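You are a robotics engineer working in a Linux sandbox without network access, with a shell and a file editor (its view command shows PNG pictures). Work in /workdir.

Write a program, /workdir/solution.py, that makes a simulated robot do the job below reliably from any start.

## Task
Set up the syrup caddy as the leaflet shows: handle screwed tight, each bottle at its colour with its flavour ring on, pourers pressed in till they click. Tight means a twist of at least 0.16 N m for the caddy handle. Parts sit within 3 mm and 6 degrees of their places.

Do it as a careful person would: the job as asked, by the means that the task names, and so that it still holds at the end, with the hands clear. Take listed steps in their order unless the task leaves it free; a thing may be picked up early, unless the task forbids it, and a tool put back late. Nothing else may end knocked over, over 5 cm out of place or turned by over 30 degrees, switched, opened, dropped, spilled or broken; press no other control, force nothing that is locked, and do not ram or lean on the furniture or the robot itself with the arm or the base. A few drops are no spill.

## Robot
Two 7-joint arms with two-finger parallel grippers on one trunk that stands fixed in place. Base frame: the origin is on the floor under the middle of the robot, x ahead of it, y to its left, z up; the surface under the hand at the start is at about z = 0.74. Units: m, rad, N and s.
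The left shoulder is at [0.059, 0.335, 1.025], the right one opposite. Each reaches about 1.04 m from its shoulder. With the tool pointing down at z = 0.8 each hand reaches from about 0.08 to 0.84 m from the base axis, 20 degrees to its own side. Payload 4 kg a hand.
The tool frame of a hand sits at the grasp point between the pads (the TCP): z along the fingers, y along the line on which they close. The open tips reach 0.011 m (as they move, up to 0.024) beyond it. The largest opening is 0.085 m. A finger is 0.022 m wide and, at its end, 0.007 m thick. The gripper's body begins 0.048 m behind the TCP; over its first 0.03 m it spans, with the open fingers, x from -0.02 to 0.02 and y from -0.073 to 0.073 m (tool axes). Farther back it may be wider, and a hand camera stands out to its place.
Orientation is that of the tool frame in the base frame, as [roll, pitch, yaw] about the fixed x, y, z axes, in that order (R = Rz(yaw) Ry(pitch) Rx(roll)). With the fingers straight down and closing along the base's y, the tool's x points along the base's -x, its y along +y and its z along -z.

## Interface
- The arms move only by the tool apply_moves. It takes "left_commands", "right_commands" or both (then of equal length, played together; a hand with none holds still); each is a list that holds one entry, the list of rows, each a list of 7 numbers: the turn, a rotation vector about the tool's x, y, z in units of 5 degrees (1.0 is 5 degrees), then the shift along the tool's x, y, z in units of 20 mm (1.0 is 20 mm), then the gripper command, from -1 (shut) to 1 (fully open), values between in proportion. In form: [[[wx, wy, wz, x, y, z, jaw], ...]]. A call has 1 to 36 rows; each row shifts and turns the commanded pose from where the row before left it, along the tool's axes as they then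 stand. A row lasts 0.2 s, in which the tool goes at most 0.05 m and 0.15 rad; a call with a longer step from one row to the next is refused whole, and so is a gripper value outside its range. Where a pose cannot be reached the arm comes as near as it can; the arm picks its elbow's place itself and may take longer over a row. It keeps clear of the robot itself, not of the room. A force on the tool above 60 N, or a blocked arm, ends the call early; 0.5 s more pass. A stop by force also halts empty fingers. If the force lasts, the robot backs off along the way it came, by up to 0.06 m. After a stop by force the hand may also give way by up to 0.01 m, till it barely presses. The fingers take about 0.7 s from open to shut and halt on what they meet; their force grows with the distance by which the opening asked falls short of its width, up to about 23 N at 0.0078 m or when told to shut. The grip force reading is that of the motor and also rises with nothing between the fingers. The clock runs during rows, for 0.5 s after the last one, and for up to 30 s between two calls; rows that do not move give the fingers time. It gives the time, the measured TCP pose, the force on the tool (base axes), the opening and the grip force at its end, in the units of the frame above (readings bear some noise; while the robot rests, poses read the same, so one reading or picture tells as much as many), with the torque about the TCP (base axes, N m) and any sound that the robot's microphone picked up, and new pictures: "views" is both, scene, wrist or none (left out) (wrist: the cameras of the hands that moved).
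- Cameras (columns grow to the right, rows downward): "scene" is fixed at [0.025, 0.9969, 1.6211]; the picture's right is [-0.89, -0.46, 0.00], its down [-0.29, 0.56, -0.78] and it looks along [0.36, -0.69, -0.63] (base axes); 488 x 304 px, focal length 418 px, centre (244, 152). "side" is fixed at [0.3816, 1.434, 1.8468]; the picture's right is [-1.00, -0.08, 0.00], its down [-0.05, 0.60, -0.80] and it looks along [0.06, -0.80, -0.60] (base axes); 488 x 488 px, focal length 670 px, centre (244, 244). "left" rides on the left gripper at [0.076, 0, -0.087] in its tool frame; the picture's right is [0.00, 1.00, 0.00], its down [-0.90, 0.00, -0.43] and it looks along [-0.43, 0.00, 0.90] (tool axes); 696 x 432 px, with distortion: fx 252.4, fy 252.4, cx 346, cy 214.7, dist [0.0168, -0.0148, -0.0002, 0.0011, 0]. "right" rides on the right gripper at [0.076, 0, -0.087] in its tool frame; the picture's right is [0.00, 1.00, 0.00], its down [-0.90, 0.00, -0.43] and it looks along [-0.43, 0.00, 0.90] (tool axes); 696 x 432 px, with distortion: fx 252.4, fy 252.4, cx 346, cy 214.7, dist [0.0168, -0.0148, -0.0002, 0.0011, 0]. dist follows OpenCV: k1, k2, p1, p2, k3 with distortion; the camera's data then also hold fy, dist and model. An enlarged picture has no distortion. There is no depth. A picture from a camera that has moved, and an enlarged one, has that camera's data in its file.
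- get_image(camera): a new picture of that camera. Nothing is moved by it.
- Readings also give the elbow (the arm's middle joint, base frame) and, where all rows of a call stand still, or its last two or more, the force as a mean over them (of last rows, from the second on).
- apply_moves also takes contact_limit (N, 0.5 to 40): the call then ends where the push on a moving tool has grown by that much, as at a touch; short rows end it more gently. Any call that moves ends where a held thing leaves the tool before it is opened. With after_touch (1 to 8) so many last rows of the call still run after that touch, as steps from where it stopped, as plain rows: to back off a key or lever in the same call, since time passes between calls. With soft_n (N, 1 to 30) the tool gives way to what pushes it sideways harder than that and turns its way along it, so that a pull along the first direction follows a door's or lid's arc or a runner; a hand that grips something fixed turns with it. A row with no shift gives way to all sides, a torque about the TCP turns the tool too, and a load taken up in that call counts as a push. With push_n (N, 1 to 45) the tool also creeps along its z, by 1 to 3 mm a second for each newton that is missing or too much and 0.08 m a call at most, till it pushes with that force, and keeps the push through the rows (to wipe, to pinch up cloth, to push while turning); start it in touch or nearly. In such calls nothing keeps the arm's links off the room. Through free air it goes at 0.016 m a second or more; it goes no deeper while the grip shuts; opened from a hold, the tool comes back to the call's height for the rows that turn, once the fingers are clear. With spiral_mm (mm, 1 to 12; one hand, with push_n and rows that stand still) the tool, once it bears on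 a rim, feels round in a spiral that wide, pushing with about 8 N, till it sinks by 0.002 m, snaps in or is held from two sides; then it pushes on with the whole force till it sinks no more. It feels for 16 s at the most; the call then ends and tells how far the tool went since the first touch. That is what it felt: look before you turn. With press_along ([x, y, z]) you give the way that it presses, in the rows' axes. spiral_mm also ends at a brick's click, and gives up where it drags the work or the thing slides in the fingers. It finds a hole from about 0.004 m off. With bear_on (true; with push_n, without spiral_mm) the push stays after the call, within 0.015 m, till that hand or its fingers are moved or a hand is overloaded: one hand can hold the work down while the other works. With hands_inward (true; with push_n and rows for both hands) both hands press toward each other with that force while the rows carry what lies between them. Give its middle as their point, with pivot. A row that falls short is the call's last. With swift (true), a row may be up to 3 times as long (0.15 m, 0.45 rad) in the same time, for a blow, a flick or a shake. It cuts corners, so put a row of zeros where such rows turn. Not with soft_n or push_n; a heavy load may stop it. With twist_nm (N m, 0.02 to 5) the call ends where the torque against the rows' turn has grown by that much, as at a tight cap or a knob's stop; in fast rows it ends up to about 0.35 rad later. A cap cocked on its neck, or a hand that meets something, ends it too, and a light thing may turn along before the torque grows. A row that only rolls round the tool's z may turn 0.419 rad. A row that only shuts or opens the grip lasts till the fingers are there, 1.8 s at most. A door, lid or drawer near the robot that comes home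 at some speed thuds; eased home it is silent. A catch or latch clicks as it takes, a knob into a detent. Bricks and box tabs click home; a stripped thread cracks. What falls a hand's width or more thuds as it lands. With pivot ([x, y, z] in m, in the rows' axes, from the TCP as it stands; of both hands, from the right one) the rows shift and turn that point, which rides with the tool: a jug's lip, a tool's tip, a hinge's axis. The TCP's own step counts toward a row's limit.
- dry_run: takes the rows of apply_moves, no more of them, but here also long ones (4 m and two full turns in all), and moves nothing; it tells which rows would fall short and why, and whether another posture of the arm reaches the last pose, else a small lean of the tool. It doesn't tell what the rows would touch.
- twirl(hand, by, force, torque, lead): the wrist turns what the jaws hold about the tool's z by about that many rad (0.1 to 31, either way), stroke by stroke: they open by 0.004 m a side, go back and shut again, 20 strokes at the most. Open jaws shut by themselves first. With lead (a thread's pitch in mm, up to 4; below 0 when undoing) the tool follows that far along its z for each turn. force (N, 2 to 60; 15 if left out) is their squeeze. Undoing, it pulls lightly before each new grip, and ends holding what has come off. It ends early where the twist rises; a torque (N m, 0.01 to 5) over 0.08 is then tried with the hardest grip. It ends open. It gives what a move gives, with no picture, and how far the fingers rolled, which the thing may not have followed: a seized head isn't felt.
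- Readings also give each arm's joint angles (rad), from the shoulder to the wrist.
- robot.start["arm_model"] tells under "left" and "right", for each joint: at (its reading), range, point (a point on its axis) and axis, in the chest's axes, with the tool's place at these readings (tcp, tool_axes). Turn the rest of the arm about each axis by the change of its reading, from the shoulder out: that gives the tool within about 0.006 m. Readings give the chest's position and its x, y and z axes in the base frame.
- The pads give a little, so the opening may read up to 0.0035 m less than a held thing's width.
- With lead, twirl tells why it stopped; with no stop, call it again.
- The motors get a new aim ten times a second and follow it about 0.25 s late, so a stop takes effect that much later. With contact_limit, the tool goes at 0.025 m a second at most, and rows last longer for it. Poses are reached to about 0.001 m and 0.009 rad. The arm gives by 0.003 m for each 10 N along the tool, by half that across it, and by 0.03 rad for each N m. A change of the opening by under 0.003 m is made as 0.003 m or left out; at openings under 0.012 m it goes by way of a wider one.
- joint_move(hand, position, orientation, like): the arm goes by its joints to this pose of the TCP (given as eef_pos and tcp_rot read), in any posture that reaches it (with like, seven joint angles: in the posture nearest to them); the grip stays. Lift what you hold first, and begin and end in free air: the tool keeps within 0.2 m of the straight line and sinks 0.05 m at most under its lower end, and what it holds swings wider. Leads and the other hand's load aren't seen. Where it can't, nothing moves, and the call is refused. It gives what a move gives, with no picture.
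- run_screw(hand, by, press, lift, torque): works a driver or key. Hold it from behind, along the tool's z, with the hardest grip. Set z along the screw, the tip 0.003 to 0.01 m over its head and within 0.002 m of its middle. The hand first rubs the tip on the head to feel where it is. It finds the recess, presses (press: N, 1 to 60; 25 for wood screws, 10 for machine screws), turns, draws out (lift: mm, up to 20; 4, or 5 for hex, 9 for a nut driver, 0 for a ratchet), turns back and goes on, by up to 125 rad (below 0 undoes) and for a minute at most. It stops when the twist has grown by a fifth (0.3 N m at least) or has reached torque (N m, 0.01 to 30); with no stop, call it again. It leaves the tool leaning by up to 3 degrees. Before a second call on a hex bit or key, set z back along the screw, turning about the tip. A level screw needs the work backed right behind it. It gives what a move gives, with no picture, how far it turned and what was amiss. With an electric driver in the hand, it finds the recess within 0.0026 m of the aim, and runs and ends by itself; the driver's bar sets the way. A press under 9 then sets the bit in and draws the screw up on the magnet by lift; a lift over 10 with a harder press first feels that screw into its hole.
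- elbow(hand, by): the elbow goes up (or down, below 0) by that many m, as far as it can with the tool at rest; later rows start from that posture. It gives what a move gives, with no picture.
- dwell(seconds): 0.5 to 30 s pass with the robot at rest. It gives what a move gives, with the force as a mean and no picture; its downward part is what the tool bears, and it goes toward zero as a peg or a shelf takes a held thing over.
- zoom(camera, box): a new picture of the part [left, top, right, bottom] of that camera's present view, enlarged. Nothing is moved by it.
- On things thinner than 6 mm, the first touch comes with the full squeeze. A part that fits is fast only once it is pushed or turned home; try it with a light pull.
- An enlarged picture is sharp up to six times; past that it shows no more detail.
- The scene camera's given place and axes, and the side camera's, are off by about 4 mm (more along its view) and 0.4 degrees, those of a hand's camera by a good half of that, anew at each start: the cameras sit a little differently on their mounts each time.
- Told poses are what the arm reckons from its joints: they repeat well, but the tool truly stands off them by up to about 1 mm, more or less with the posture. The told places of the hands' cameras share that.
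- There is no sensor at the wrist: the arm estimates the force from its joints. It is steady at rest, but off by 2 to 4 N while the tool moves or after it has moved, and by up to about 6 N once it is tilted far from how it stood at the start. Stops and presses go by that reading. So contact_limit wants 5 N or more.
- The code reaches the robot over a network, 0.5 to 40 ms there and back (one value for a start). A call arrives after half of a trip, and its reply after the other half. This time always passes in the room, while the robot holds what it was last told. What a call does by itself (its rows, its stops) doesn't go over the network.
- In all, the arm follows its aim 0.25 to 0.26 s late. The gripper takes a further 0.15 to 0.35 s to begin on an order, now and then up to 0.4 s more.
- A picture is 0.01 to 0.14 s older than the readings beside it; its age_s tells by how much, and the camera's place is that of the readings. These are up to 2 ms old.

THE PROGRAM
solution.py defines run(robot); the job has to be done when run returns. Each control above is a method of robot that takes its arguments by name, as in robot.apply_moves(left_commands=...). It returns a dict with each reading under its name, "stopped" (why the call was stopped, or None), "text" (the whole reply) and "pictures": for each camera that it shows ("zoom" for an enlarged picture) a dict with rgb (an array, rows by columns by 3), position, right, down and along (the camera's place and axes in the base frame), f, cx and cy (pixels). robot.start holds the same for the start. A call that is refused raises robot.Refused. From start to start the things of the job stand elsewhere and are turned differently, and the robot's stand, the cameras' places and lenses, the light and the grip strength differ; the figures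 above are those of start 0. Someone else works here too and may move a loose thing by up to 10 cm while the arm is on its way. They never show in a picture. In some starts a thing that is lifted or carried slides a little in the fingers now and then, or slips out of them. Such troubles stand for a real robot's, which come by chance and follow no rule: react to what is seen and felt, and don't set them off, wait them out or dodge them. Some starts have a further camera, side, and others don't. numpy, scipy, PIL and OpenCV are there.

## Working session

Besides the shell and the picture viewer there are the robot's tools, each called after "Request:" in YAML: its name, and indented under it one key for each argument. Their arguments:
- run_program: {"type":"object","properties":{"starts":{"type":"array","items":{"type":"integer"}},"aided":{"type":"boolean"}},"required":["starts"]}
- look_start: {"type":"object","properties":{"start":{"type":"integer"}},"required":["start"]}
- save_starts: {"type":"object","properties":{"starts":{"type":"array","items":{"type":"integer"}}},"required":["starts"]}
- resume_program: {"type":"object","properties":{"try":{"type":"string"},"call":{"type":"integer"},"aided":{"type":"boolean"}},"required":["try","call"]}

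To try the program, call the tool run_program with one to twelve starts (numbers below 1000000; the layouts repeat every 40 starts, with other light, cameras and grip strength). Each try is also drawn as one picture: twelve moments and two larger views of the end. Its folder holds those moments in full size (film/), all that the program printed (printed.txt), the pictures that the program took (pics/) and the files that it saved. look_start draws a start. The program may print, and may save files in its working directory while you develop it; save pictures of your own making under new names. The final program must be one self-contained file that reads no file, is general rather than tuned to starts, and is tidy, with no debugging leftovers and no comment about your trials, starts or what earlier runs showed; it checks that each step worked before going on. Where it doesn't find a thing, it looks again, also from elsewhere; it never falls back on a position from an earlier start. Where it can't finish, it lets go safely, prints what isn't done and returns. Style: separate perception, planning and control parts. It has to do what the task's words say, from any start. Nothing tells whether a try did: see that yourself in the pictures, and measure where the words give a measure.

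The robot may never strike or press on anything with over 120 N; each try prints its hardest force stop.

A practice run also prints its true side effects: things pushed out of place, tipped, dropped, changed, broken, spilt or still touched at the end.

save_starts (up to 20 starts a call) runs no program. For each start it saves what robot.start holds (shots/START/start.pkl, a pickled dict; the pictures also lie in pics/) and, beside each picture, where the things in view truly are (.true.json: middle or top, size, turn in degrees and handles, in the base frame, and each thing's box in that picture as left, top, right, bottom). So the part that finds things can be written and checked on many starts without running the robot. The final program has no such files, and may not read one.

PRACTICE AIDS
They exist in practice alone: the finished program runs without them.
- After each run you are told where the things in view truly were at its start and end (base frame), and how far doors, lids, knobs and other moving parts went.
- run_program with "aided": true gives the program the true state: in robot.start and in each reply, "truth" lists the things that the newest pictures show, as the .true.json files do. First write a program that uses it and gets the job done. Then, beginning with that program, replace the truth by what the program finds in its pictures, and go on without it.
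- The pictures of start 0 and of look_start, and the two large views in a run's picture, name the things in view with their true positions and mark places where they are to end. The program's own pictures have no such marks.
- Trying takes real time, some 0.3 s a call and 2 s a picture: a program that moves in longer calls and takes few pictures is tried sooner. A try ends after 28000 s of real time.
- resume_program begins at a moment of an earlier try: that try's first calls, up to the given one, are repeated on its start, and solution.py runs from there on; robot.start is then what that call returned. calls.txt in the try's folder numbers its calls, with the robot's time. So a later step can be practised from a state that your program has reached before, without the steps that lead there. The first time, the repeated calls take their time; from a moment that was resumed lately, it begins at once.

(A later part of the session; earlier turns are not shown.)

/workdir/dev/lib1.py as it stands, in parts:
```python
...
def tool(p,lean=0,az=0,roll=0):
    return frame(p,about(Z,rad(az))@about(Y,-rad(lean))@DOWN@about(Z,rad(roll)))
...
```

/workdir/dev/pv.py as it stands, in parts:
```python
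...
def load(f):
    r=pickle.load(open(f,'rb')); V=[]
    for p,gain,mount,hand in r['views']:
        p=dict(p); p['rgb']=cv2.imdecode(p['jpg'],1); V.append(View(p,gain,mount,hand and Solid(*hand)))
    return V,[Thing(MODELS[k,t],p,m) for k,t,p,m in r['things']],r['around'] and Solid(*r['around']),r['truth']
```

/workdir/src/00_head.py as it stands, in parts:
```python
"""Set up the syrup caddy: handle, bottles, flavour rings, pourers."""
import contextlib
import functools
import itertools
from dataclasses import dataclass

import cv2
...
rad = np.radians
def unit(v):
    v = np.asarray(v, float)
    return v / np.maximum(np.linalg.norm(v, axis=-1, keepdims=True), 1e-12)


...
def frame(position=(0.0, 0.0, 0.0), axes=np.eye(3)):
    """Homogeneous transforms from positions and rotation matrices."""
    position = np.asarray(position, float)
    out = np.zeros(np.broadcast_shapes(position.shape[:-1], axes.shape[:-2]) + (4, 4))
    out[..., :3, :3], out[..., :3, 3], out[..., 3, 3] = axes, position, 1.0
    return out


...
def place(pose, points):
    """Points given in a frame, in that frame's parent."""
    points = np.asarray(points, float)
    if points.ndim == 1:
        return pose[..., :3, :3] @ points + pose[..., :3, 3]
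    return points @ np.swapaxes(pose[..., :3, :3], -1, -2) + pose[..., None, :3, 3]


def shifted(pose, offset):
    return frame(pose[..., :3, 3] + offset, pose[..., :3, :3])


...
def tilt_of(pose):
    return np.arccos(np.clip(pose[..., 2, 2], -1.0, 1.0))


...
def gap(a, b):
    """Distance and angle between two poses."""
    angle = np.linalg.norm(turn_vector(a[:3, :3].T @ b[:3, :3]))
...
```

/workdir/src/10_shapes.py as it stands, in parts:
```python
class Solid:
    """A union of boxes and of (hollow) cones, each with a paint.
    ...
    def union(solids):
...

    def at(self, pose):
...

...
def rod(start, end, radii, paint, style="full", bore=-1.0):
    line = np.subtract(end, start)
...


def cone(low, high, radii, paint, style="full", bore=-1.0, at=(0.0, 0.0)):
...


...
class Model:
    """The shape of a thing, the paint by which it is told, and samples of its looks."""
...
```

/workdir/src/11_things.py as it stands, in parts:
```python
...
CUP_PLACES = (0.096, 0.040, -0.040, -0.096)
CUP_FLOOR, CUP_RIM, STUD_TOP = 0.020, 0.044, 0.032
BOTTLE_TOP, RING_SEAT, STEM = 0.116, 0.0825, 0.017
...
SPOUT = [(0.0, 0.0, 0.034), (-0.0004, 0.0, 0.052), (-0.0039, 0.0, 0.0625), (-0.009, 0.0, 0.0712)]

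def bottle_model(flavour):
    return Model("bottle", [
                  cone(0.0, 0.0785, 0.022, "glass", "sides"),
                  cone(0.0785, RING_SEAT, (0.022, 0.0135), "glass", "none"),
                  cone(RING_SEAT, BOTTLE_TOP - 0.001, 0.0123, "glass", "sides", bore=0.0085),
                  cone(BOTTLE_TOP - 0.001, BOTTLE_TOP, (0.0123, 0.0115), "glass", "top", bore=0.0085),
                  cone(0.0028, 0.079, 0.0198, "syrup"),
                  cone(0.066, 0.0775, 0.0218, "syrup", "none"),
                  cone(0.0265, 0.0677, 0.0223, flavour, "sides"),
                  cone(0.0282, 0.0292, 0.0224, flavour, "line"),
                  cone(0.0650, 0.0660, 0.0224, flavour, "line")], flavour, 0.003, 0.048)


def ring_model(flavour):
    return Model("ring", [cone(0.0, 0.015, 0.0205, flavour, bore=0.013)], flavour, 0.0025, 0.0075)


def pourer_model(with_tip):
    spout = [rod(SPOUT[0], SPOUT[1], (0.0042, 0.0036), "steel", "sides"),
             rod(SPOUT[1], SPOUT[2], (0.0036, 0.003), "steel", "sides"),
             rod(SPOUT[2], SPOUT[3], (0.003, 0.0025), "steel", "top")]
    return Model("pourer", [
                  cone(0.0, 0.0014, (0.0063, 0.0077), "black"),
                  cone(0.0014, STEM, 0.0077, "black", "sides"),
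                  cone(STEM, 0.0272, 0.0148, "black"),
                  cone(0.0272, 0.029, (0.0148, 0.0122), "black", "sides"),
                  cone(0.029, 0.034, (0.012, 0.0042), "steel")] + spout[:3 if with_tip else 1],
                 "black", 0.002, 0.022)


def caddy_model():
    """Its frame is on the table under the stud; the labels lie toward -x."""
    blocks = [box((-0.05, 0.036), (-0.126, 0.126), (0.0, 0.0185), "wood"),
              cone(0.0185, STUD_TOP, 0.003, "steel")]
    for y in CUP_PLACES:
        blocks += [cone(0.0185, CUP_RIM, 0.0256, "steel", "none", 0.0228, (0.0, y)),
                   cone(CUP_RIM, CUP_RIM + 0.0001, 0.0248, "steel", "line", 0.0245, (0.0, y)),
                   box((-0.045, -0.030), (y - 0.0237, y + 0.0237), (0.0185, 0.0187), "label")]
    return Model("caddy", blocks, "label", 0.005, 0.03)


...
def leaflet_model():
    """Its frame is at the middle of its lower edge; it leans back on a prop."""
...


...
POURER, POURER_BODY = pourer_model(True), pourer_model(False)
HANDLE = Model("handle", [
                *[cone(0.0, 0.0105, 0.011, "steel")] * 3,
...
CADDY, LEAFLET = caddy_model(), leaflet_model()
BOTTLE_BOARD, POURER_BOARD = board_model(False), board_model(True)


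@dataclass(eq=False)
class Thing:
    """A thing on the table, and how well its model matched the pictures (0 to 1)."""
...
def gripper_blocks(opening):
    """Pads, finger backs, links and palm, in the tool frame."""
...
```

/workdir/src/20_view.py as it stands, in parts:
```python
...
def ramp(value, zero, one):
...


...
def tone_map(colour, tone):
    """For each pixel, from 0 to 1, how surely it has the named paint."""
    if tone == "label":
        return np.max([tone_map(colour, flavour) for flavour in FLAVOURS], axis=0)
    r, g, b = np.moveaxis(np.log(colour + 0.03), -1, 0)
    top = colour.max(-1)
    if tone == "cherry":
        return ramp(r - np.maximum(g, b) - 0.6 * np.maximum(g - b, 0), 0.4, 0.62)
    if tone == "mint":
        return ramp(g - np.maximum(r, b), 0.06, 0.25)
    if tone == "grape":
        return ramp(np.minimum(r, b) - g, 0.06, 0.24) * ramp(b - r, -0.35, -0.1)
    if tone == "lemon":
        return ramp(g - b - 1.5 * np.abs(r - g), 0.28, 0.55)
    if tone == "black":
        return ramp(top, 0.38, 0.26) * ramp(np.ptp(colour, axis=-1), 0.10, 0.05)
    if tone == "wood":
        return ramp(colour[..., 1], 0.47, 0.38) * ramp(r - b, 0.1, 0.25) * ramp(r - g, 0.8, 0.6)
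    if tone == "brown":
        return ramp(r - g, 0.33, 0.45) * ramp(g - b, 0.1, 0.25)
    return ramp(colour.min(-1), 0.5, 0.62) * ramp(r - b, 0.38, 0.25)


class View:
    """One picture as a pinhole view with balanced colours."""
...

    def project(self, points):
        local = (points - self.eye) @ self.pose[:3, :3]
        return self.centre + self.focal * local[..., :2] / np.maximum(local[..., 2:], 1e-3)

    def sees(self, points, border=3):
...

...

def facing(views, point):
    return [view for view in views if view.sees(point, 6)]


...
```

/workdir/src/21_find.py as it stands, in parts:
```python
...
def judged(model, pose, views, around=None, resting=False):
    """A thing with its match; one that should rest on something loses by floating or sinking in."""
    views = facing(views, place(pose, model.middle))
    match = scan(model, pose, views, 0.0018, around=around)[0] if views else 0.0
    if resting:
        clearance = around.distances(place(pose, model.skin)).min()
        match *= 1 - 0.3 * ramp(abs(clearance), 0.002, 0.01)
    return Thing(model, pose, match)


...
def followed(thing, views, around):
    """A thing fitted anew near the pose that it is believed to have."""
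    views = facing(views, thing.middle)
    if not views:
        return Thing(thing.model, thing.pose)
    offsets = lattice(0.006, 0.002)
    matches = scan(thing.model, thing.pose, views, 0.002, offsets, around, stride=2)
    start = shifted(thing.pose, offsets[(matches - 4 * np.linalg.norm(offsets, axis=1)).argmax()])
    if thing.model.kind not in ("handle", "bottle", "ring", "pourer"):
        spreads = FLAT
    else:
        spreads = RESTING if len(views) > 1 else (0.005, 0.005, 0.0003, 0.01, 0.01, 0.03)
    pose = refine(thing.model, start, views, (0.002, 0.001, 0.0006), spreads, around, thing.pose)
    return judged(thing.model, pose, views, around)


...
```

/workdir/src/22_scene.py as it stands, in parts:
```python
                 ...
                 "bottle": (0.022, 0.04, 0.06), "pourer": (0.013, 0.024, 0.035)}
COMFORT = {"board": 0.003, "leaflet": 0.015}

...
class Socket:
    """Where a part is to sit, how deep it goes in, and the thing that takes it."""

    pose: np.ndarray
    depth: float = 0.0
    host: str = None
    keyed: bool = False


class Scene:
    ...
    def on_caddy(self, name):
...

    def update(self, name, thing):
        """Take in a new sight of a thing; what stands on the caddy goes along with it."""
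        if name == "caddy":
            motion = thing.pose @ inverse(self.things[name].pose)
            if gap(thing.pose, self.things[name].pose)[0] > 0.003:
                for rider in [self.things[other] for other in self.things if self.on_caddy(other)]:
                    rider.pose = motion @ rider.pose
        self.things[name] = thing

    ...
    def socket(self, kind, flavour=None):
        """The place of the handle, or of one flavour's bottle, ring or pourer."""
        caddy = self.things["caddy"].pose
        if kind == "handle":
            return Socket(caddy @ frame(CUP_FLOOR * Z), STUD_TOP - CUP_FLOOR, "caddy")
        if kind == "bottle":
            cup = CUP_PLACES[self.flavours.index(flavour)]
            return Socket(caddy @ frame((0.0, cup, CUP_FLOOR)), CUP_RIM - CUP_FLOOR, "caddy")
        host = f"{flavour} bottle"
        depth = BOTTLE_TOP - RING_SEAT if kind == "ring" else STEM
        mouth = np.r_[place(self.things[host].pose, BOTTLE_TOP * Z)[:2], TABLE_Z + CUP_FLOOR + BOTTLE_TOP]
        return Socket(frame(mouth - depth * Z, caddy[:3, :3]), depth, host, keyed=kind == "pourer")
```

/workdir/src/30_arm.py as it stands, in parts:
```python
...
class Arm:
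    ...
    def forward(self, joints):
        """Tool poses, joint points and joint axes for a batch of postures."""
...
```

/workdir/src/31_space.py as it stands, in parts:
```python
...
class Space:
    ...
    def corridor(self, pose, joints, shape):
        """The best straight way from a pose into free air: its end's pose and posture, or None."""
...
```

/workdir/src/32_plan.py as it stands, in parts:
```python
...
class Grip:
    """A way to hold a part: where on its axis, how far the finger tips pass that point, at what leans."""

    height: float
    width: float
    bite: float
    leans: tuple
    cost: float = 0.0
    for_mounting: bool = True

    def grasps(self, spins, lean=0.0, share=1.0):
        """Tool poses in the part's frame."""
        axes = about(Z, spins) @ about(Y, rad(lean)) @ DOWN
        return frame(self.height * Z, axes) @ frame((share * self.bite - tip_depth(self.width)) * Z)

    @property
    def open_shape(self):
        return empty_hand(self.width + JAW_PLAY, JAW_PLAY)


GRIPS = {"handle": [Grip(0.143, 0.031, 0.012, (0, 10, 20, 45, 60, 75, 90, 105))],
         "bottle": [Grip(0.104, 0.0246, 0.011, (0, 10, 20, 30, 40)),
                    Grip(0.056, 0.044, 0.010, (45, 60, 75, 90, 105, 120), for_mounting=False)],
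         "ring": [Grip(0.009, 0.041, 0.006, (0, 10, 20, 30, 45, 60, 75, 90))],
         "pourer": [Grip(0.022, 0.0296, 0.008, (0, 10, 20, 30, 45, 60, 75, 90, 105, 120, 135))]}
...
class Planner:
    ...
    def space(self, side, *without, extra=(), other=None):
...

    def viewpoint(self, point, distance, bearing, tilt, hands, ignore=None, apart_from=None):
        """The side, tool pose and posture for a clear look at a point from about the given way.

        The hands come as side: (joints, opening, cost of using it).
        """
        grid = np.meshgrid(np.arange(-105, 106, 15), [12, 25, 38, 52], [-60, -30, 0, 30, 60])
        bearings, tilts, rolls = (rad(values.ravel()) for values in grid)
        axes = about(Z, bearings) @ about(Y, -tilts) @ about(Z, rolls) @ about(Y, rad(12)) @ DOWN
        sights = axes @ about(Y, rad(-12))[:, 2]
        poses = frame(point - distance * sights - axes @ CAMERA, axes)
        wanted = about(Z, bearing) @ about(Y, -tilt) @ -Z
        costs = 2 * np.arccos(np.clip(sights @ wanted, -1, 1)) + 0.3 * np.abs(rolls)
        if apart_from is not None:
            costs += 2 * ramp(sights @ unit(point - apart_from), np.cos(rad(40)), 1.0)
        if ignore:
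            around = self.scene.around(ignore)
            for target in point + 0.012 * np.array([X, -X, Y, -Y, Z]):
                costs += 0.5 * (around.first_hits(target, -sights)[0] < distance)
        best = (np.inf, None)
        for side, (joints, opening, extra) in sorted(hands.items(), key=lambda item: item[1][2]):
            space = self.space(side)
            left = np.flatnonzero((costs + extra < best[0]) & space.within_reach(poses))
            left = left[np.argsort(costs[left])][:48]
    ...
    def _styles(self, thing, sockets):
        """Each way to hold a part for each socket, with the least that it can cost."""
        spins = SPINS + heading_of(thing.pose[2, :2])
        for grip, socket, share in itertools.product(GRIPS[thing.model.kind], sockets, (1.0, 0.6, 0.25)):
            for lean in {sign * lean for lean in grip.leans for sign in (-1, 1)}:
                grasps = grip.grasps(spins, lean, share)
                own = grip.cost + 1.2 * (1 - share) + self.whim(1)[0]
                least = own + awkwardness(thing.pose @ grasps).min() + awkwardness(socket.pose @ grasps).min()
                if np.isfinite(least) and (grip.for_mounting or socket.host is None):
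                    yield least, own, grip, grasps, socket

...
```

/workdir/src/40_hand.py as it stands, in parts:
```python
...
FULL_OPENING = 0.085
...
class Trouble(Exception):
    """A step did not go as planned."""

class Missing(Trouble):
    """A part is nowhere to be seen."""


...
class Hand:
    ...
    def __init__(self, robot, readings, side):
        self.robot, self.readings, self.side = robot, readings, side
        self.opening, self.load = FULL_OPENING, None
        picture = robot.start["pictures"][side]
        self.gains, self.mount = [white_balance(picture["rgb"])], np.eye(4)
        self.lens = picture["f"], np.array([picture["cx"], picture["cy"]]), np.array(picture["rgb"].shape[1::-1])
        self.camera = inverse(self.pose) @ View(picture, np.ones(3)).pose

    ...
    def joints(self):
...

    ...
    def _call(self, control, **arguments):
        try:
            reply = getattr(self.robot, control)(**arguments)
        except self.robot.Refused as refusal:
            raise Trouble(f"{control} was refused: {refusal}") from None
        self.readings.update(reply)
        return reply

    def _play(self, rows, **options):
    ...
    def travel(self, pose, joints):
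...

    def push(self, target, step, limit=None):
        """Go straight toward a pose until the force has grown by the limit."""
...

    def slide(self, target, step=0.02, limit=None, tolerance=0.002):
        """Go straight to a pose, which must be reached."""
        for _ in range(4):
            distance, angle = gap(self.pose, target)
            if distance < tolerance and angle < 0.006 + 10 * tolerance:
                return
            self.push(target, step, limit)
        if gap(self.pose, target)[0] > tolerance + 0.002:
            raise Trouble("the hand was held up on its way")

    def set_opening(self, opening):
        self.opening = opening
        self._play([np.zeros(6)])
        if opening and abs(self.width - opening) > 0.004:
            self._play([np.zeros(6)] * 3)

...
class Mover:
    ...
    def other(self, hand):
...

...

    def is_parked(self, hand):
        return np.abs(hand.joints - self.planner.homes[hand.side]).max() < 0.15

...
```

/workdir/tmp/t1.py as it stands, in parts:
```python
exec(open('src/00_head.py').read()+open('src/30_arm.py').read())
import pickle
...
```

```bash
cd /workdir; wc -l runs/013*/log.txt; cut -c1-190 runs/013_start6/log.txt | sed -n 20,150p
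```

```text
    16 runs/013_start17/log.txt
  1600 runs/013_start19/log.txt
  1136 runs/013_start6/log.txt
  2752 total
  40.2 #25    = _leads pourer 1 0.42 [ 0.683 -0.307  0.773] t2 ; 0.36 [ 0.683 -0.253  0.773] t2 ; 0.34 [ 0.706 -0.353  0.773] t3 ; 0.29 [ 0.624 -0.476  0.762] t2 ; 0.25 [0.663 0.217 0.761] t
  40.2 #25    = route 2 legs 
  62.0 #31    = followed bottle/gra m0.39 [0.6705 0.2275 0.8079] t0 h8 ERR[ 3.5  0.5 -1.1] t0 y6 d[ 2.8  1.4 -0.7] 
  62.0 #31    = find_at bottle/gra m0.45 [0.6687 0.2267 0.8102] t0 h1 ERR[ 1.7 -0.3  1.2] t0 y6 
  62.0 #31    = inspect grape bottle bottle/gra m0.45 [0.6692 0.2267 0.8092] t0 h1 ERR[ 2.2 -0.3  0.2] t0 y6 (1.1s)
  62.0 #31    = route 2 legs 
  88.8 #36    = followed bottle/min m0.39 [0.5116 0.2959 0.8022] t1 h-4 ERR[ 1.6 -0.1 -6.8] t0 y34 d[ 0.7 -3.  -0.2] 
  88.8 #36    = find_at bottle/min m0.51 [0.512  0.2959 0.8088] t0 h-1 ERR[ 2.  -0.1 -0.2] t0 y34 
  88.8 #36    = inspect mint bottle bottle/min m0.51 [0.5119 0.296  0.8089] t0 h-1 ERR[ 1.9 -0.  -0.1] t0 y34 
 101.6 #38    = route 2 legs 
 115.5 #41    = followed bottle/lem m0.48 [0.6646 0.3172 0.809 ] t0 h3 ERR[ 1.6  0.2 -0. ] t0 y1 d[0.5 0.2 1. ] 
 115.5 #41    = find_at bottle/lem m0.48 [0.6646 0.3172 0.8091] t0 h-3 ERR[1.6 0.2 0.1] t0 y1 
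 115.5 #41    = inspect lemon bottle bottle/lem m0.48 [0.6645 0.3173 0.809 ] t0 h3 ERR[1.5 0.3 0. ] t0 y1 
 115.5 #41    = route 2 legs 
 140.1 #46    = followed bottle/che m0.51 [0.5223 0.187  0.8088] t0 h5 ERR[ 1.3  0.  -0.2] t0 y-85 d[0.4 0.4 0.1] 
 140.1 #46    = find_at bottle/che m0.51 [0.5224 0.187  0.8086] t0 h5 ERR[ 1.4  0.  -0.4] t0 y-85 
 140.1 #46    = inspect cherry bottle bottle/che m0.51 [0.5223 0.1871 0.8089] t0 h5 ERR[ 1.3  0.1 -0.1] t0 y-85 
 156.7 #50    = followed ring/gra m0.68 [ 0.4782 -0.291   0.7454] t0 h-5 ERR[ 2.2  0.  -1.6] t0 y205 d[ 0.3  2.3 -1.6] 
 156.7 #50    = inspect grape ring ring/gra m0.68 [ 0.4775 -0.2907  0.7465] t0 h-5 ERR[ 1.5  0.3 -0.5] t0 y205 
 173.8 #54    = followed pourer/bla m0.63 [ 0.682  -0.3052  0.7875] t0 h1 ERR[ 1.  -0.2 -0.5] t0 y0 d[-0.6  2.   0.2] 
 173.8 #54    = find_at pourer/bla m0.63 [ 0.6821 -0.3053  0.7873] t0 h2 ERR[ 1.1 -0.3 -0.7] t0 y0 
 173.8 #54    = inspect pourer 1 pourer/bla m0.63 [ 0.6822 -0.3053  0.7871] t0 h-1 ERR[ 1.2 -0.3 -0.9] t0 y0 
 196.2 #58    = followed pourer/bla m0.59 [ 0.6824 -0.2511  0.7876] t0 h-3 ERR[ 1.4 -0.1 -0.4] t0 y0 d[-0.7  1.9  0.5] 
 196.2 #58    = find_at pourer/bla m0.60 [ 0.6824 -0.2511  0.7875] t1 h-0 ERR[ 1.4 -0.1 -0.5] t0 y0 
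 196.2 #58    = inspect pourer 2 pourer/bla m0.60 [ 0.6824 -0.2512  0.7872] t0 h-0 ERR[ 1.4 -0.2 -0.8] t0 y0 
 196.2 #58    = route 2 legs 
 211.4 #60    POSTURE [ 0.2303 -0.0085  0.2371  0.0071 -0.005  -0.0021  0.004 ]
 225.3 #63    POSTURE [ 0.2323 -0.0065  0.2371  0.0071 -0.005  -0.0011  0.004 ]
 237.6 #65    = followed pourer/bla m0.49 [ 0.7051 -0.3506  0.7897] t3 h3 ERR[0.1 0.4 2.7] t3 y98 d[-1.7  2.5  2.3] 
 237.6 #65    = find_at pourer/bla m0.48 [ 0.7051 -0.3512  0.7908] t4 h-3 ERR[ 0.1 -0.2  3.8] t3 y98 
 237.6 #65    = inspect pourer 3 pourer/bla m0.53 [ 0.7049 -0.3502  0.7873] t0 h85 ERR[-0.1  0.8  0.3] t3 y98 (1.1s)
 240.6 #66    POSTURE [ 0.2303 -0.0085  0.2371  0.0071 -0.005  -0.0011  0.004 ]
 253.8 #69    POSTURE [ 0.2303 -0.0065  0.2371  0.0071 -0.005  -0.0011  0.004 ]
 265.3 #71    = followed pourer/bla m0.47 [ 0.6206 -0.4736  0.7789] t0 h6 ERR[-0.4  0.4  2.9] t0 y68 d[-3.   2.6  3.2] 
 265.3 #71    = find_at pourer/bla m0.45 [ 0.6205 -0.4741  0.7804] t0 h-4 ERR[-0.5 -0.1  4.4] t0 y68 
 265.3 #71    = inspect pourer 4 pourer/bla m0.48 [ 0.6212 -0.473   0.7766] t0 h67 ERR[0.2 1.  0.6] t0 y68 (1.3s)
 265.3 #71   = take_stock ['grape', 'mint', 'lemon', 'cherry']
    caddy caddy/lab m0.67 [ 0.5813 -0.0512  0.7613] t0 h0
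    bottle board board/woo m0.33 [0.6075 0.2488 0.7389] t0 h1
    pourer board board/woo m0.29 [ 0.6259 -0.3344  0.7401] t0 h-0
    leaflet leaflet/whi m0.61 [ 0.7489 -0.0649  0.74  ] t0 h0
    handle handle/bro m0.59 [0.6074 0.2496 0.8307] t0 h-0 ERR[ 0.4 -0.4 -0.3] t0 y1
    grape ring ring/gra m0.68 [ 0.4775 -0.2907  0.7465] t0 h-5 ERR[ 1.5  0.3 -0.5] t0 y205
    mint ring ring/min m0.70 [ 0.6052 -0.4148  0.7583] t1 h-7 ERR[ 2.2 -2.8  0.3] t0 y0
    lemon ring ring/lem m0.77 [ 0.6056 -0.2527  0.7594] t8 h-56 ERR[ 1.6 -2.7  1.4] t0 y0
    cherry ring ring/che m0.73 [ 0.5855 -0.327   0.7589] t0 h-7 ERR[ 1.5 -3.   0.9] t0 y-12
    grape bottle bottle/gra m0.45 [0.6692 0.2267 0.8092] t0 h1 ERR[ 2.2 -0.3  0.2] t0 y6
    mint bottle bottle/min m0.51 [0.5119 0.296  0.8089] t0 h-1 ERR[ 1.9 -0.  -0.1] t0 y34
    lemon bottle bottle/lem m0.48 [0.6645 0.3173 0.809 ] t0 h3 ERR[1.5 0.3 0. ] t0 y1
    cherry bottle bottle/che m0.51 [0.5223 0.1871 0.8089] t0 h5 ERR[ 1.3  0.1 -0.1] t0 y-85
    pourer 1 pourer/bla m0.63 [ 0.6822 -0.3053  0.7871] t0 h-1 ERR[ 1.2 -0.3 -0.9] t0 y0
    pourer 2 pourer/bla m0.60 [ 0.6824 -0.2512  0.7872] t0 h-0 ERR[ 1.4 -0.2 -0.8] t0 y0
    pourer 3 pourer/bla m0.53 [ 0.7049 -0.3502  0.7873] t0 h85 ERR[-0.1  0.8  0.3] t3 y98
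    pourer 4 pourer/bla m0.48 [ 0.6212 -0.473   0.7766] t0 h67 ERR[0.2 1.  0.6] t0 y68 (77.1s)
 265.3 #71   > _advance =================== handle None
 284.8 #76    = followed handle/bro m0.67 [0.6078 0.2501 0.8308] t0 h2 ERR[ 0.8  0.1 -0.2] t0 y1 d[0.3 0.6 0.1] 
 284.8 #76    = inspect handle handle/bro m0.67 [0.6076 0.2503 0.8309] t0 h2 ERR[ 0.6  0.3 -0.1] t0 y1 
 284.8 #76    = transfer left h0.143 at [0.608 0.25  0.906] lean 0 cam+0.0 out [0.   0.   0.05] -> caddy [ 0.588 -0.051  0.759] 
 284.8 #76    > pick handle
 297.9 #79     . apply l {'contact_limit': 9} [0.6069 0.251  0.9479] F [-0.7, -0.4, -0.1] Tz 0.14 w 0.0433 
 297.9 #80     = followed handle/bro m0.51 [0.6076 0.2498 0.8309] t0 h2 ERR[ 0.6 -0.2 -0.1] t0 y1 d[-0.1 -0.6  0. ] 
 302.8 #83     . apply l {'contact_limit': 7} [0.607  0.2495 0.9056] F [-2.5, 0.2, -0.9] Tz 0.04 w 0.0433 
 306.6 #85    > put 
 306.6 #85     = placing left h0.143 at [ 0.588 -0.051  0.914] lean 0 cam-0.0 out [0.    0.    0.054] 
 306.6 #85     = route 2 legs 
 311.0 #88     = fit_held handle/bro m0.48 [ 0.5893 -0.0512  0.893 ] t0 h-50 ERR[ 0.3 -0.2 -1. ] t0 y-50 d[-1.  -1.3 -0.3] 0.4deg 
 311.0 #88     = followed caddy/lab m0.76 [ 0.5807 -0.0505  0.7613] t0 h0 ERR[ 0.7 -0.5 -0.7] t0 y0 d[-0.6  0.6 -0. ] 
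 313.8 #89     . apply l {'contact_limit': 9} [ 0.5873 -0.0497  0.9404] F [0.2, 2.3, -2.6] Tz -0.07 w 0.0315 
 314.7 #90     . apply l {'contact_limit': 9} [ 0.5871 -0.0514  0.9397] F [-0.3, 2.7, -0.9] Tz -0.15 w 0.0315 
 314.7 #91     = fit_held handle/bro m0.52 [ 0.61   -0.0084  0.8642] t40 h-118 ERR[24.  41.6 -0.8] t1 y-50 d[-100.3   -0.1  -18.4] 40.4deg 
 314.7 #91     = followed caddy/lab m0.62 [ 0.5808 -0.0505  0.7613] t0 h0 ERR[ 0.8 -0.5 -0.7] t0 y0 d[0.1 0.  0. ] 
 316.5 #92     > look_round [ 0.5878 -0.0505  0.7393]
 316.5 #92      = route 2 legs 
 321.5 #94      POSTURE [ 0.1153 -0.0035  0.1181  0.0061 -0.005  -0.0011  0.006 ]
 328.8 #98      = followed caddy/lab m0.56 [ 0.582  -0.0524  0.7615] t0 h0 ERR[ 2.  -2.4 -0.5] t0 y0 d[ 1.2 -1.9  0.1] 
 328.8 #98      = followed board/woo m0.47 [0.6063 0.2481 0.7389] t0 h2 d[-1.2 -0.7  0. ] 
 328.8 #98     = placing left h0.143 at [ 0.591 -0.041  0.929] lean 41 cam+0.7 out [0.    0.    0.054] 
 333.5 #99     = route 2 legs 
 338.2 #102    = fit_held handle/bro m0.59 [ 0.5963 -0.0067  0.9228] t41 h-98 ERR[13.3 82.3 -2.2] t41 y-36 d[ -43.5   -0.7 -102.2] 41.2deg 
 338.2 #102    = followed caddy/lab m0.61 [ 0.5811 -0.0509  0.7616] t0 h0 ERR[ 1.1 -0.9 -0.4] t0 y0 d[-0.9  1.4  0.2] 
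 338.2 #102    > look_round [ 0.5881 -0.0509  0.7396]
 349.7 #107     = followed caddy/lab m0.56 [ 0.5821 -0.0514  0.7614] t0 h0 ERR[ 2.1 -1.4 -0.6] t0 y0 d[ 1.  -0.4 -0.2] 
 349.7 #107     = followed board/woo m0.47 [0.6061 0.248  0.7389] t0 h2 d[-0.2 -0.1  0. ] 
 349.7 #107    = placing left h0.143 at [ 0.591 -0.039  0.907] lean 82 cam+1.0 out [0.    0.    0.054] 
 354.9 #108    = route 2 legs 
 360.8 #111    = fit_held handle/bro m0.67 [ 0.5893 -0.0514  0.8927] t0 h-30 ERR[ 10.3  60.6 -56.3] t82 y-78 d[-0.4 -0.  -0.2] 0.0deg 
 360.8 #111    = followed caddy/lab m0.53 [ 0.581  -0.0513  0.7615] t0 h0 ERR[ 1.  -1.3 -0.5] t0 y0 d[-1.1  0.1  0.1] 
 363.6 #112    . apply l {'contact_limit': 9} [ 0.5896 -0.0384  0.934 ] F [-1.0, -0.2, -2.2] Tz 0.51 w 0.0315 
 363.6 #113    = fit_held handle/bro m0.66 [ 0.5884 -0.0507  0.8658] t0 h-30 ERR[  9.4  61.3 -56.2] t82 y-78 d[ 0.1 -0.1 -0.1] 0.0deg 
 363.6 #113    = followed caddy/lab m0.55 [ 0.5814 -0.0514  0.7616] t0 h0 ERR[ 1.4 -1.4 -0.4] t0 y0 d[ 0.4 -0.1  0.1] 
 365.5 #114    . apply l {'contact_limit': 7} [ 0.5894 -0.0384  0.9244] F [-1.2, 0.9, -1.5] Tz 0.44 w 0.0315 
 366.6 #115    . apply l {'contact_limit': 7} [ 0.5899 -0.0394  0.9255] F [-2.7, 1.3, -2.4] Tz 0.63 w 0.0315 
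 367.6 #116    . apply l {'contact_limit': 7} [ 0.5894 -0.0386  0.9241] F [-1.2, 0.2, -3.5] Tz 0.44 w 0.0315 
 368.6 #117    . apply l {'contact_limit': 7} [ 0.5898 -0.0388  0.9248] F [-2.5, -0.8, -3.3] Tz 0.53 w 0.0315 
 371.8 #118    . apply l {'contact_limit': 7} [ 0.5899 -0.0389  0.9017] F [-0.5, -0.4, -1.2] Tz 0.32 w 0.0315 
 371.8 #118    = _lower -6.0 mm 
 373.0 #119   . apply l  [ 0.5898 -0.0389  0.9021] F [-1.6, -0.3, -0.5] Tz 0.52 w 0.0437 heard: thud
 374.4 #120  > _advance =================== handle None
 375.8 #121   = route 2 legs 
 387.6 #126   = followed handle/bro m0.11 [ 0.5885 -0.0533  0.8333] t1 h-30 ERR[127.5  88.7  80.3] t88 y111 d[ 1.  -1.  -0.2] 
 387.6 #126   = find_at handle/bro m0.33 [0.5726 0.0047 0.7542] t84 h-90 ERR[111.6 146.7   1.2] t88 y111 
 387.6 #126   = inspect handle None (1.2s)
 387.6 #126   > look_round [ 0.5888 -0.0513  0.77  ]
 394.8 #130    = followed caddy/lab m0.67 [ 0.5812 -0.0506  0.7611] t0 h0 ERR[ 1.2 -0.6 -0.9] t0 y0 d[-0.2  0.8 -0.5] 
 394.8 #130    = followed board/woo m0.46 [0.6053 0.2454 0.7391] t0 h1 d[-0.8 -2.6  0.1] 
 394.8 #130    = followed board/woo m0.20 [ 0.6251 -0.3289  0.7403] t0 h0 d[-0.8  5.5  0.2] 
 394.8 #130   = _leads handle 0.56 [ 0.438 -0.083  0.762] t87 ; 0.32 [ 0.541 -0.017  0.884] t1 ; 0.31 [ 0.573 -0.058  0.761] t84 ; 0.28 [ 0.536 -0.079  0.893] t0 (1.5s)
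 404.9 #134   = followed handle/bro m0.33 [ 0.3768 -0.1107  0.7597] t89 h25 ERR[-84.2  31.3   6.7] t88 y111 d[-4.1 -0.3 -1.4] 
 404.9 #134   = find_at handle/bro m0.52 [ 0.4533 -0.1406  0.7553] t86 h106 ERR[-7.7  1.4  2.3] t88 y111 
 404.9 #134   = inspect handle handle/bro m0.52 [ 0.4533 -0.1406  0.7553] t86 h106 ERR[-7.7  1.4  2.3] t88 y111 
 404.9 #134   = transfer right h0.143 at [ 0.434 -0.073  0.769] lean 41 cam-0.7 out [0.    0.    0.049] -> caddy [ 0.588 -0.051  0.759] 
 404.9 #134   > pick handle
 416.0 #138    . apply r {'contact_limit': 9} [ 0.4344 -0.0735  0.8098] F [-1.5, -2.6, 0.9] Tz 0.25 w 0.0429 
 416.0 #139    = followed handle/bro m0.58 [ 0.4567 -0.1423  0.7554] t86 h106 ERR[-4.3 -0.3  2.4] t88 y111 d[ 3.1 -1.8  0. ] 
 420.1 #141    . apply r {'contact_limit': 7} [ 0.4364 -0.0748  0.7684] F [-1.1, -3.1, -0.1] Tz 0.47 w 0.0429 
 421.0 #142    . apply r {'contact_limit': 7} [ 0.4371 -0.0743  0.7696] F [-0.6, -3.5, -1.1] Tz 0.4 w 0.0429 
 421.9 #143    . apply r {'contact_limit': 7} [ 0.4375 -0.0741  0.7686] F [0.0, -3.0, -0.5] Tz 0.3 w 0.0429 
 422.9 #144    . apply r {'contact_limit': 7} [ 0.4365 -0.0748  0.7686] F [-0.2, -3.4, -1.2] Tz 0.29 w 0.0429 
 426.1 #146   > put 
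 426.1 #146    = placing right h0.143 at [ 0.59  -0.059  0.91 ] lean 45 cam+0.7 out [0.    0.    0.054] 
 426.1 #146    = route 2 legs 
 432.2 #149    = fit_held handle/bro m0.52 [ 0.5857 -0.034   0.8926] t12 h-79 ERR[-3.3 15.   0.6] t2 y115 d[24.7  0.1 23. ] 12.1deg 
 432.2 #149    = followed caddy/lab m0.59 [ 0.5798 -0.0525  0.761 ] t0 h0 ERR[-0.2 -2.5 -1. ] t0 y0 d[-1.3 -1.9 -0.1] 
 434.4 #150    . apply r {'contact_limit': 9} [ 0.5884 -0.0624  0.9405] F [0.2, 1.2, -1.6] Tz -0.04 w 0.0308 
 434.4 #151    = fit_held handle/bro m0.57 [ 0.5866 -0.0524  0.865 ] t0 h100 ERR[-3.4 13.6 -3. ] t14 y115 d[ 0.1 -0.   0.2] 0.1deg 
 434.4 #151    = followed caddy/lab m0.44 [ 0.5799 -0.0528  0.7608] t0 h0 ERR[-0.1 -2.8 -1.2] t0 y0 d[ 0.1 -0.3 -0.2] 
 436.4 #152    . apply r {'contact_limit': 7} [ 0.5894 -0.0625  0.9309] F [-2.2, 0.7, -2.5] Tz -0.12 w 0.0308 
 437.3 #153    . apply r {'contact_limit': 7} [ 0.5893 -0.0625  0.9312] F [-2.4, 0.7, -2.6] Tz -0.13 w 0.0308 
 438.3 #154    . apply r {'contact_limit': 7} [ 0.5881 -0.0621  0.9319] F [-1.0, 0.6, -2.6] Tz -0.15 w 0.0308 
 439.5 #155    . apply r {'contact_limit': 7} [ 0.5892 -0.0629  0.9308] F [-1.1, 1.5, -0.7] Tz -0.09 w 0.0308 
 442.7 #156    . apply r {'contact_limit': 7} [ 0.5891 -0.0621  0.912 ] F [-1.4, 0.6, 3.6] Tz -0.05 w 0.0308 
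```

```bash
cd /workdir; grep -h -B2 "REFUSED" runs/013*/log.txt | cut -c1-420 | head -40; grep -h "TROUBLE" runs/013*/log.txt | cut -c12- | sed 's/^ *//' | cut -c1-90 | sort | uniq -c | sort -rn | head -20; grep -h POSTURE runs/013*/log.txt | wc -l
```

```text
2523.2 #1138    POSTURE [ 0.1588 -0.0048  0.1586  0.0068  0.0001 -0.0027 -0.001 ]
2523.2 #1138    = route 3 legs 
2527.3 #1139    REFUSED joint_move {'hand': 'left', 'position': [0.4368757886935333, 0.08478821901375644, 0.9592579613829282], 'like': [0.22419059130178592, 0.30679332413483545, -0.026346805510235903, 1.9502744562063514, -0.6931235705849071, 0.8091712610723223, -1.4782356039021243], 'orientation': [-3.1359856991965986, 0.5270346413719733, 1.7013573587347612]} it found no way there; nothing moved
--
2597.6 #1172    POSTURE [ 0.1488 -0.0018  0.1526  0.0028 -0.0029  0.0023  0.006 ]
2597.6 #1172    = route 2 legs 
2597.6 #1172    REFUSED joint_move {'hand': 'left', 'position': [0.32069457413402835, 0.04033948746447827, 0.9230732033140274], 'like': [1.3566843167164413, 0.12403808477226029, 0.6199638155955487, 2.358420297353536, -0.5883717723293592, 0.2452558953216225, -1.0687606307470454], 'orientation': [2.6698018312446345, 0.08118548326564556, 0.8332777238742356]} it found no way there; nothing moved
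--
2956.6 #1320    = placing right h0.022 at [0.527 0.078 0.895] lean 44 cam+0.7 out [0.    0.    0.039] 
2961.3 #1321    = route 2 legs 
2965.2 #1322    REFUSED joint_move {'hand': 'right', 'position': [0.5270393533521281, 0.07845665587402134, 0.9339940649962218], 'like': [0.587403549823086, 0.5906813532403162, -0.46572083190168356, 1.8468405578884086, -1.5706317684780136, -0.6297795401527049, 1.2617235872862518], 'orientation': [3.139596130504045, -0.771263459168892, 0.3337305403810753]} it found no way there; nothing moved
      9 !! TROUBLE in slide the hand was held up on its way
      6 !! TROUBLE in _advance no grasp was found for the handle
      4 !! TROUBLE in put the handle would not go in
      3 !! TROUBLE in pick the grape bottle is no longer where it was
      2 2    !! TROUBLE in travel joint_move was refused: it found no way there; nothing moved
      2 !! TROUBLE in put the place of the cherry bottle was not seen
      2 !! TROUBLE in put the mint bottle would not go in
      2 !! TROUBLE in pick the mint bottle is no longer where it was
      2 !! TROUBLE in pick the lemon bottle is no longer where it was
      1 9    !! TROUBLE in travel joint_move was refused: it found no way there; nothing moved
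      1 9    !! TROUBLE in put the place of the pourer 2 was not seen
      1 8    !! TROUBLE in pick the cherry bottle is no longer where it was
      1 7    !! TROUBLE in slide the hand was held up on its way
      1 7    !! TROUBLE in put the place of the pourer 2 was not seen
      1 6    !! TROUBLE in put the place of the pourer 3 was not seen
      1 6    !! TROUBLE in pick the cherry bottle is no longer where it was
      1 5    !! TROUBLE in put the place of the pourer 3 was not seen
      1 5    !! TROUBLE in put the place of the pourer 2 was not seen
      1 4    !! TROUBLE in put the place of the pourer 2 was not seen
      1 2    !! TROUBLE in put the place of the cherry bottle was not seen
52
```

```bash
cd /workdir; cp -r src tmp/src_013
python3 - <<'EOF'
import re
def sub(path, old, new, count=1):
    s = open(path).read()
    assert old in s, (path, old)
    open(path, 'w').write(s.replace(old, new, count))

# ---- things
p = 'src/11_things.py'
s = open(p).read()
a, b = s.index('def bottle_model'), s.index('def caddy_model')
s = s[:a] + '''def bottle_model(flavour):
    blocks = [cone(0.0, 0.0785, 0.022, "glass", "sides"),
              cone(0.0785, RING_SEAT, (0.022, 0.0135), "glass", "none"),
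              cone(RING_SEAT, BOTTLE_TOP - 0.001, 0.0123, "glass", "sides", bore=0.0085),
              cone(BOTTLE_TOP - 0.001, BOTTLE_TOP, (0.0123, 0.0115), "glass", "top", bore=0.0085),
              cone(0.0028, 0.079, 0.0198, "syrup"),
              cone(0.066, 0.0775, 0.0218, "syrup", "none"),
              cone(0.0265, 0.0677, 0.0223, flavour, "sides"),
              cone(0.0282, 0.0292, 0.0224, flavour, "line"),
              cone(0.0650, 0.0660, 0.0224, flavour, "line")]
    return Model("bottle", blocks, flavour, 0.003, 0.048)


def ring_model(flavour):
    return Model("ring", [cone(0.0, 0.015, 0.0205, flavour, bore=0.013)], flavour, 0.0025, 0.0075)


def pourer_model(with_tip):
    body = [cone(0.0, 0.0014, (0.0063, 0.0077), "black"),
            cone(0.0014, STEM, 0.0077, "black", "sides"),
            cone(STEM, 0.0272, 0.0148, "black"),
            cone(0.0272, 0.029, (0.0148, 0.0122), "black", "sides"),
            cone(0.029, 0.034, (0.012, 0.0042), "steel"),
            rod(SPOUT[0], SPOUT[1], (0.0042, 0.0036), "steel", "sides")]
    tip = [rod(SPOUT[1], SPOUT[2], (0.0036, 0.003), "steel", "sides"),
           rod(SPOUT[2], SPOUT[3], (0.003, 0.0025), "steel", "top")]
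    return Model("pourer", body + tip * with_tip, "black", 0.002, 0.022)


def handle_model():
    """The foot counts threefold in a fit: it is small, and it is what has to meet the stud."""
    foot = cone(0.0, 0.0105, 0.011, "steel")
    blocks = [cone(0.0105, 0.015, (0.011, 0.007), "steel", "sides"),
              cone(0.015, 0.126, 0.005, "steel", "sides"),
              cone(0.126, 0.132, (0.011, 0.0155), "brown", "sides"),
              cone(0.132, 0.153, 0.0155, "brown", "sides"),
              cone(0.153, 0.160, (0.0155, 0.011), "brown")]
    return Model("handle", [foot] * 3 + blocks, "brown", 0.003, 0.143)


''' + s[b:]
a, b = s.index('HANDLE = Model('), s.index('BOTTLE_BOARD, POURER_BOARD')
s = s[:a] + 'HANDLE, CADDY, LEAFLET = handle_model(), caddy_model(), leaflet_model()\n' + s[b:]
open(p, 'w').write(s)
sub('src/00_head.py', 'import contextlib\n', 'import contextlib\nimport copy\n')

# ---- view
sub('src/20_view.py', '''    def project(self, points):
''', '''    def widened(self, tool, width, squeezed):
        """The view in which a soft part that the fingers squeeze has its own width again."""
        view, across = copy.copy(self), np.outer(tool[:3, 1], tool[:3, 1])
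        view.pose = frame(self.eye, (np.eye(3) + (squeezed / width - 1) * across) @ self.pose[:3, :3])
        view.hand = Solid.union(gripper_blocks(width)).at(tool)
        return view

    def project(self, points):
''')
sub('src/20_view.py', '''def facing(views, point):
    return [view for view in views if view.sees(point, 6)]
''', '''def facing(views, model, pose):
    """The views that show a good part of a thing."""
    return [view for view in views if view.sees(place(pose, model.skin)).mean() > 0.35]
''')
sub('src/21_find.py', 'views = facing(views, place(pose, model.middle))', 'views = facing(views, model, pose)')
sub('src/21_find.py', 'views = facing(views, thing.middle)', 'views = facing(views, thing.model, thing.pose)')

# ---- scene
p = 'src/22_scene.py'
sub(p, '''    """Where a part is to sit, how deep it goes in, and the thing that takes it."""

    pose: np.ndarray
    depth: float = 0.0
    host: str = None
    keyed: bool = False
''', '''    """Where a part is to sit, how deep it goes in (nothing on the bare table), and whether its turn counts."""

    pose: np.ndarray
    depth: float = 0.0
    keyed: bool = False
''')
sub(p, '''            if gap(thing.pose, self.things[name].pose)[0] > 0.003:
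                for rider in [self.things[other] for other in self.things if self.on_caddy(other)]:
                    rider.pose = motion @ rider.pose
''', '''            for rider in [self.things[other] for other in self.things if self.on_caddy(other)]:
                rider.pose = motion @ rider.pose
''')
s = open(p).read()
s = s[:s.index('        caddy = self.things["caddy"].pose\n        if kind == "handle"')] + '''        y = CUP_PLACES[self.flavours.index(flavour)] if flavour else 0.0
        mouth, depth = MOUTHS[kind]
        return Socket(self.things["caddy"].pose @ frame((0.0, y, mouth - depth)), depth, keyed=kind == "pourer")
'''
s = s.replace('COMFORT = {', '''MOUTHS = {"handle": (STUD_TOP, STUD_TOP - CUP_FLOOR), "bottle": (CUP_RIM, CUP_RIM - CUP_FLOOR),
          "ring": (CUP_FLOOR + BOTTLE_TOP, BOTTLE_TOP - RING_SEAT), "pourer": (CUP_FLOOR + BOTTLE_TOP, STEM)}
COMFORT = {''')
open(p, 'w').write(s)
sub('src/30_arm.py', '.min(-1)\n\n\n    def links', '.min(-1)\n\n    def links')

# ---- planner
p = 'src/32_plan.py'
sub(p, '''    cost: float = 0.0
    for_mounting: bool = True
''', '''    give: float = 0.0035
    for_mounting: bool = True
    for_standing: bool = True
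''')
s = open(p).read()
a, b = s.index('GRIPS = {'), s.index('@dataclass\nclass Visit')
s = s[:a] + '''GRIPS = {"handle": [Grip(0.143, 0.031, 0.012, (0, 10, 20, 45, 60, 75, 90, 105)),
                    Grip(0.09, 0.01, 0.005, (75, 90, 105), for_mounting=False)],
         "bottle": [Grip(0.104, 0.0246, 0.011, (0, 10, 20, 30, 40)),
                    Grip(0.056, 0.044, 0.010, (45, 60, 75, 90, 105, 120), for_mounting=False)],
         "ring": [Grip(0.009, 0.041, 0.006, (0, 10, 20, 30, 45, 60, 75, 90))],
         "pourer": [Grip(0.022, 0.0296, 0.003, (0, 10, 20, 30), give=0.008),
                    Grip(0.022, 0.0296, 0.007, (45, 60, 75, 90, 105, 120, 135), give=0.008, for_standing=False)]}


''' + s[b:]
open(p, 'w').write(s)
sub(p, 'own = grip.cost + 1.2 * (1 - share)', 'own = 1.2 * (1 - share)')
sub(p, '''        for grip, socket, share in itertools.product(GRIPS[thing.model.kind], sockets, (1.0, 0.6, 0.25)):
''', '''        grips = [grip for grip in GRIPS[thing.model.kind] if grip.for_standing or tilt_of(thing.pose) > rad(20)]
        for grip, socket, share in itertools.product(grips, sockets, (1.0, 0.6, 0.25)):
''')
sub(p, '(grip.for_mounting or socket.host is None)', '(grip.for_mounting or not socket.depth)')
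sub(p, 'hands, ignore=None, apart_from=None):', 'hands, ignore=None, apart_from=()):')
sub(p, '''        if apart_from is not None:
            costs += 2 * ramp(sights @ unit(point - apart_from), np.cos(rad(40)), 1.0)
''', '''        for eye in apart_from:
            costs += 2 * ramp(sights @ unit(point - eye), np.cos(rad(40)), 1.0)
''')

# ---- hand
p = 'src/40_hand.py'
sub(p, 'self.opening, self.load = FULL_OPENING, None', 'self.opening, self.load, self.clicks = FULL_OPENING, None, 0')
sub(p, '''        self.readings.update(reply)
''', '''        self.readings.update(reply)
        self.clicks += bool(re.search(r"heard:.*(snap|click)", reply["text"]))
''')
sub('src/00_head.py', 'import itertools\n', 'import itertools\nimport re\n')
sub(p, '''class Missing(Trouble):''', '''class Refusal(Trouble):
    """The robot would not take a call."""


class Missing(Trouble):''')
sub(p, 'raise Trouble(f"{control} was refused', 'raise Refusal(f"{control} was refused')
s = open(p).read()
a, b = s.index('    def slide('), s.index('    def set_opening')
s = s[:a] + '''    def slide(self, target, step=0.02, limit=None, tolerance=0.002):
        """Go straight to a pose, which must be reached; with a load it is the load's foot that counts."""
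        point, stops = self.load.in_hand[:3, 3] if self.load else np.zeros(3), 0
        for moves in range(5):
            miss = place(target, point) - place(self.pose, point)
            distance, turned = np.linalg.norm(miss), gap(self.pose, target)[1] < 0.015
            if distance < tolerance and turned or stops == 2 or moves == 4:
                break
            aim = shifted(self.pose, 0.7 * miss) if moves and distance < 0.003 and turned else target
            stops += bool(self.push(aim, step, limit)["stopped"])
        if distance > tolerance + 0.002:
            raise Trouble("the hand was held up on its way")

''' + s[b:]
a = s.index('    def is_parked')
s = s[:a] + '''    def is_at(self, hand, joints):
        tools = self.planner.arms[hand.side].forward(np.array([hand.joints, joints]))[0]
        return np.abs(hand.joints - joints).max() < 0.4 and np.less(gap(*tools), (0.004, 0.02)).all()

    def is_parked(self, hand):
        return self.is_at(hand, self.planner.homes[hand.side])

    def withdraw(self, hand):
        """Come out from among the things into free air."""
        way = self.space(hand).corridor(hand.pose, hand.joints, hand.shape)
        hand.slide(way[0] if way else shifted(hand.pose, 0.05 * Z))

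    def _travel(self, hand, joints, pose=None, splits=2):
        """One straight joint move; where the robot refuses it, it is made in halves."""
        pose = self.planner.arms[hand.side].forward(joints[None])[0][0] if pose is None else pose
        try:
            hand.travel(pose, joints)
        except Refusal:
            if not splits:
                raise
            self._travel(hand, (hand.joints + joints) / 2, None, splits - 1)
            self._travel(hand, joints, pose, splits - 1)

    def _route(self, hand, joints, pose=None):
        if self.is_at(hand, joints):
            return
        self.withdraw(hand)
        upright = hand.load.in_hand if hand.load and hand.load.model.kind == "bottle" else None
        route = self.space(hand).route(hand.joints, joints, hand.shape, self.planner.homes[hand.side], upright)
        if route is None:
            raise Trouble("no free way was found for the arm")
        for posture in route[:-1]:
            self._travel(hand, posture)
        self._travel(hand, joints, pose)

    def park(self, hand):
        self._route(hand, self.planner.homes[hand.side])

    def go(self, hand, pose, joints):
        self.park(self.other(hand))
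        self._route(hand, joints, pose)
'''
open(p, 'w').write(s)
EOF
grep -n "heard" runs/01[3-7]*/log.txt | sed 's/.*heard/heard/' | sort | uniq -c
```

```text
      3 heard: snap
      3 heard: thud
```

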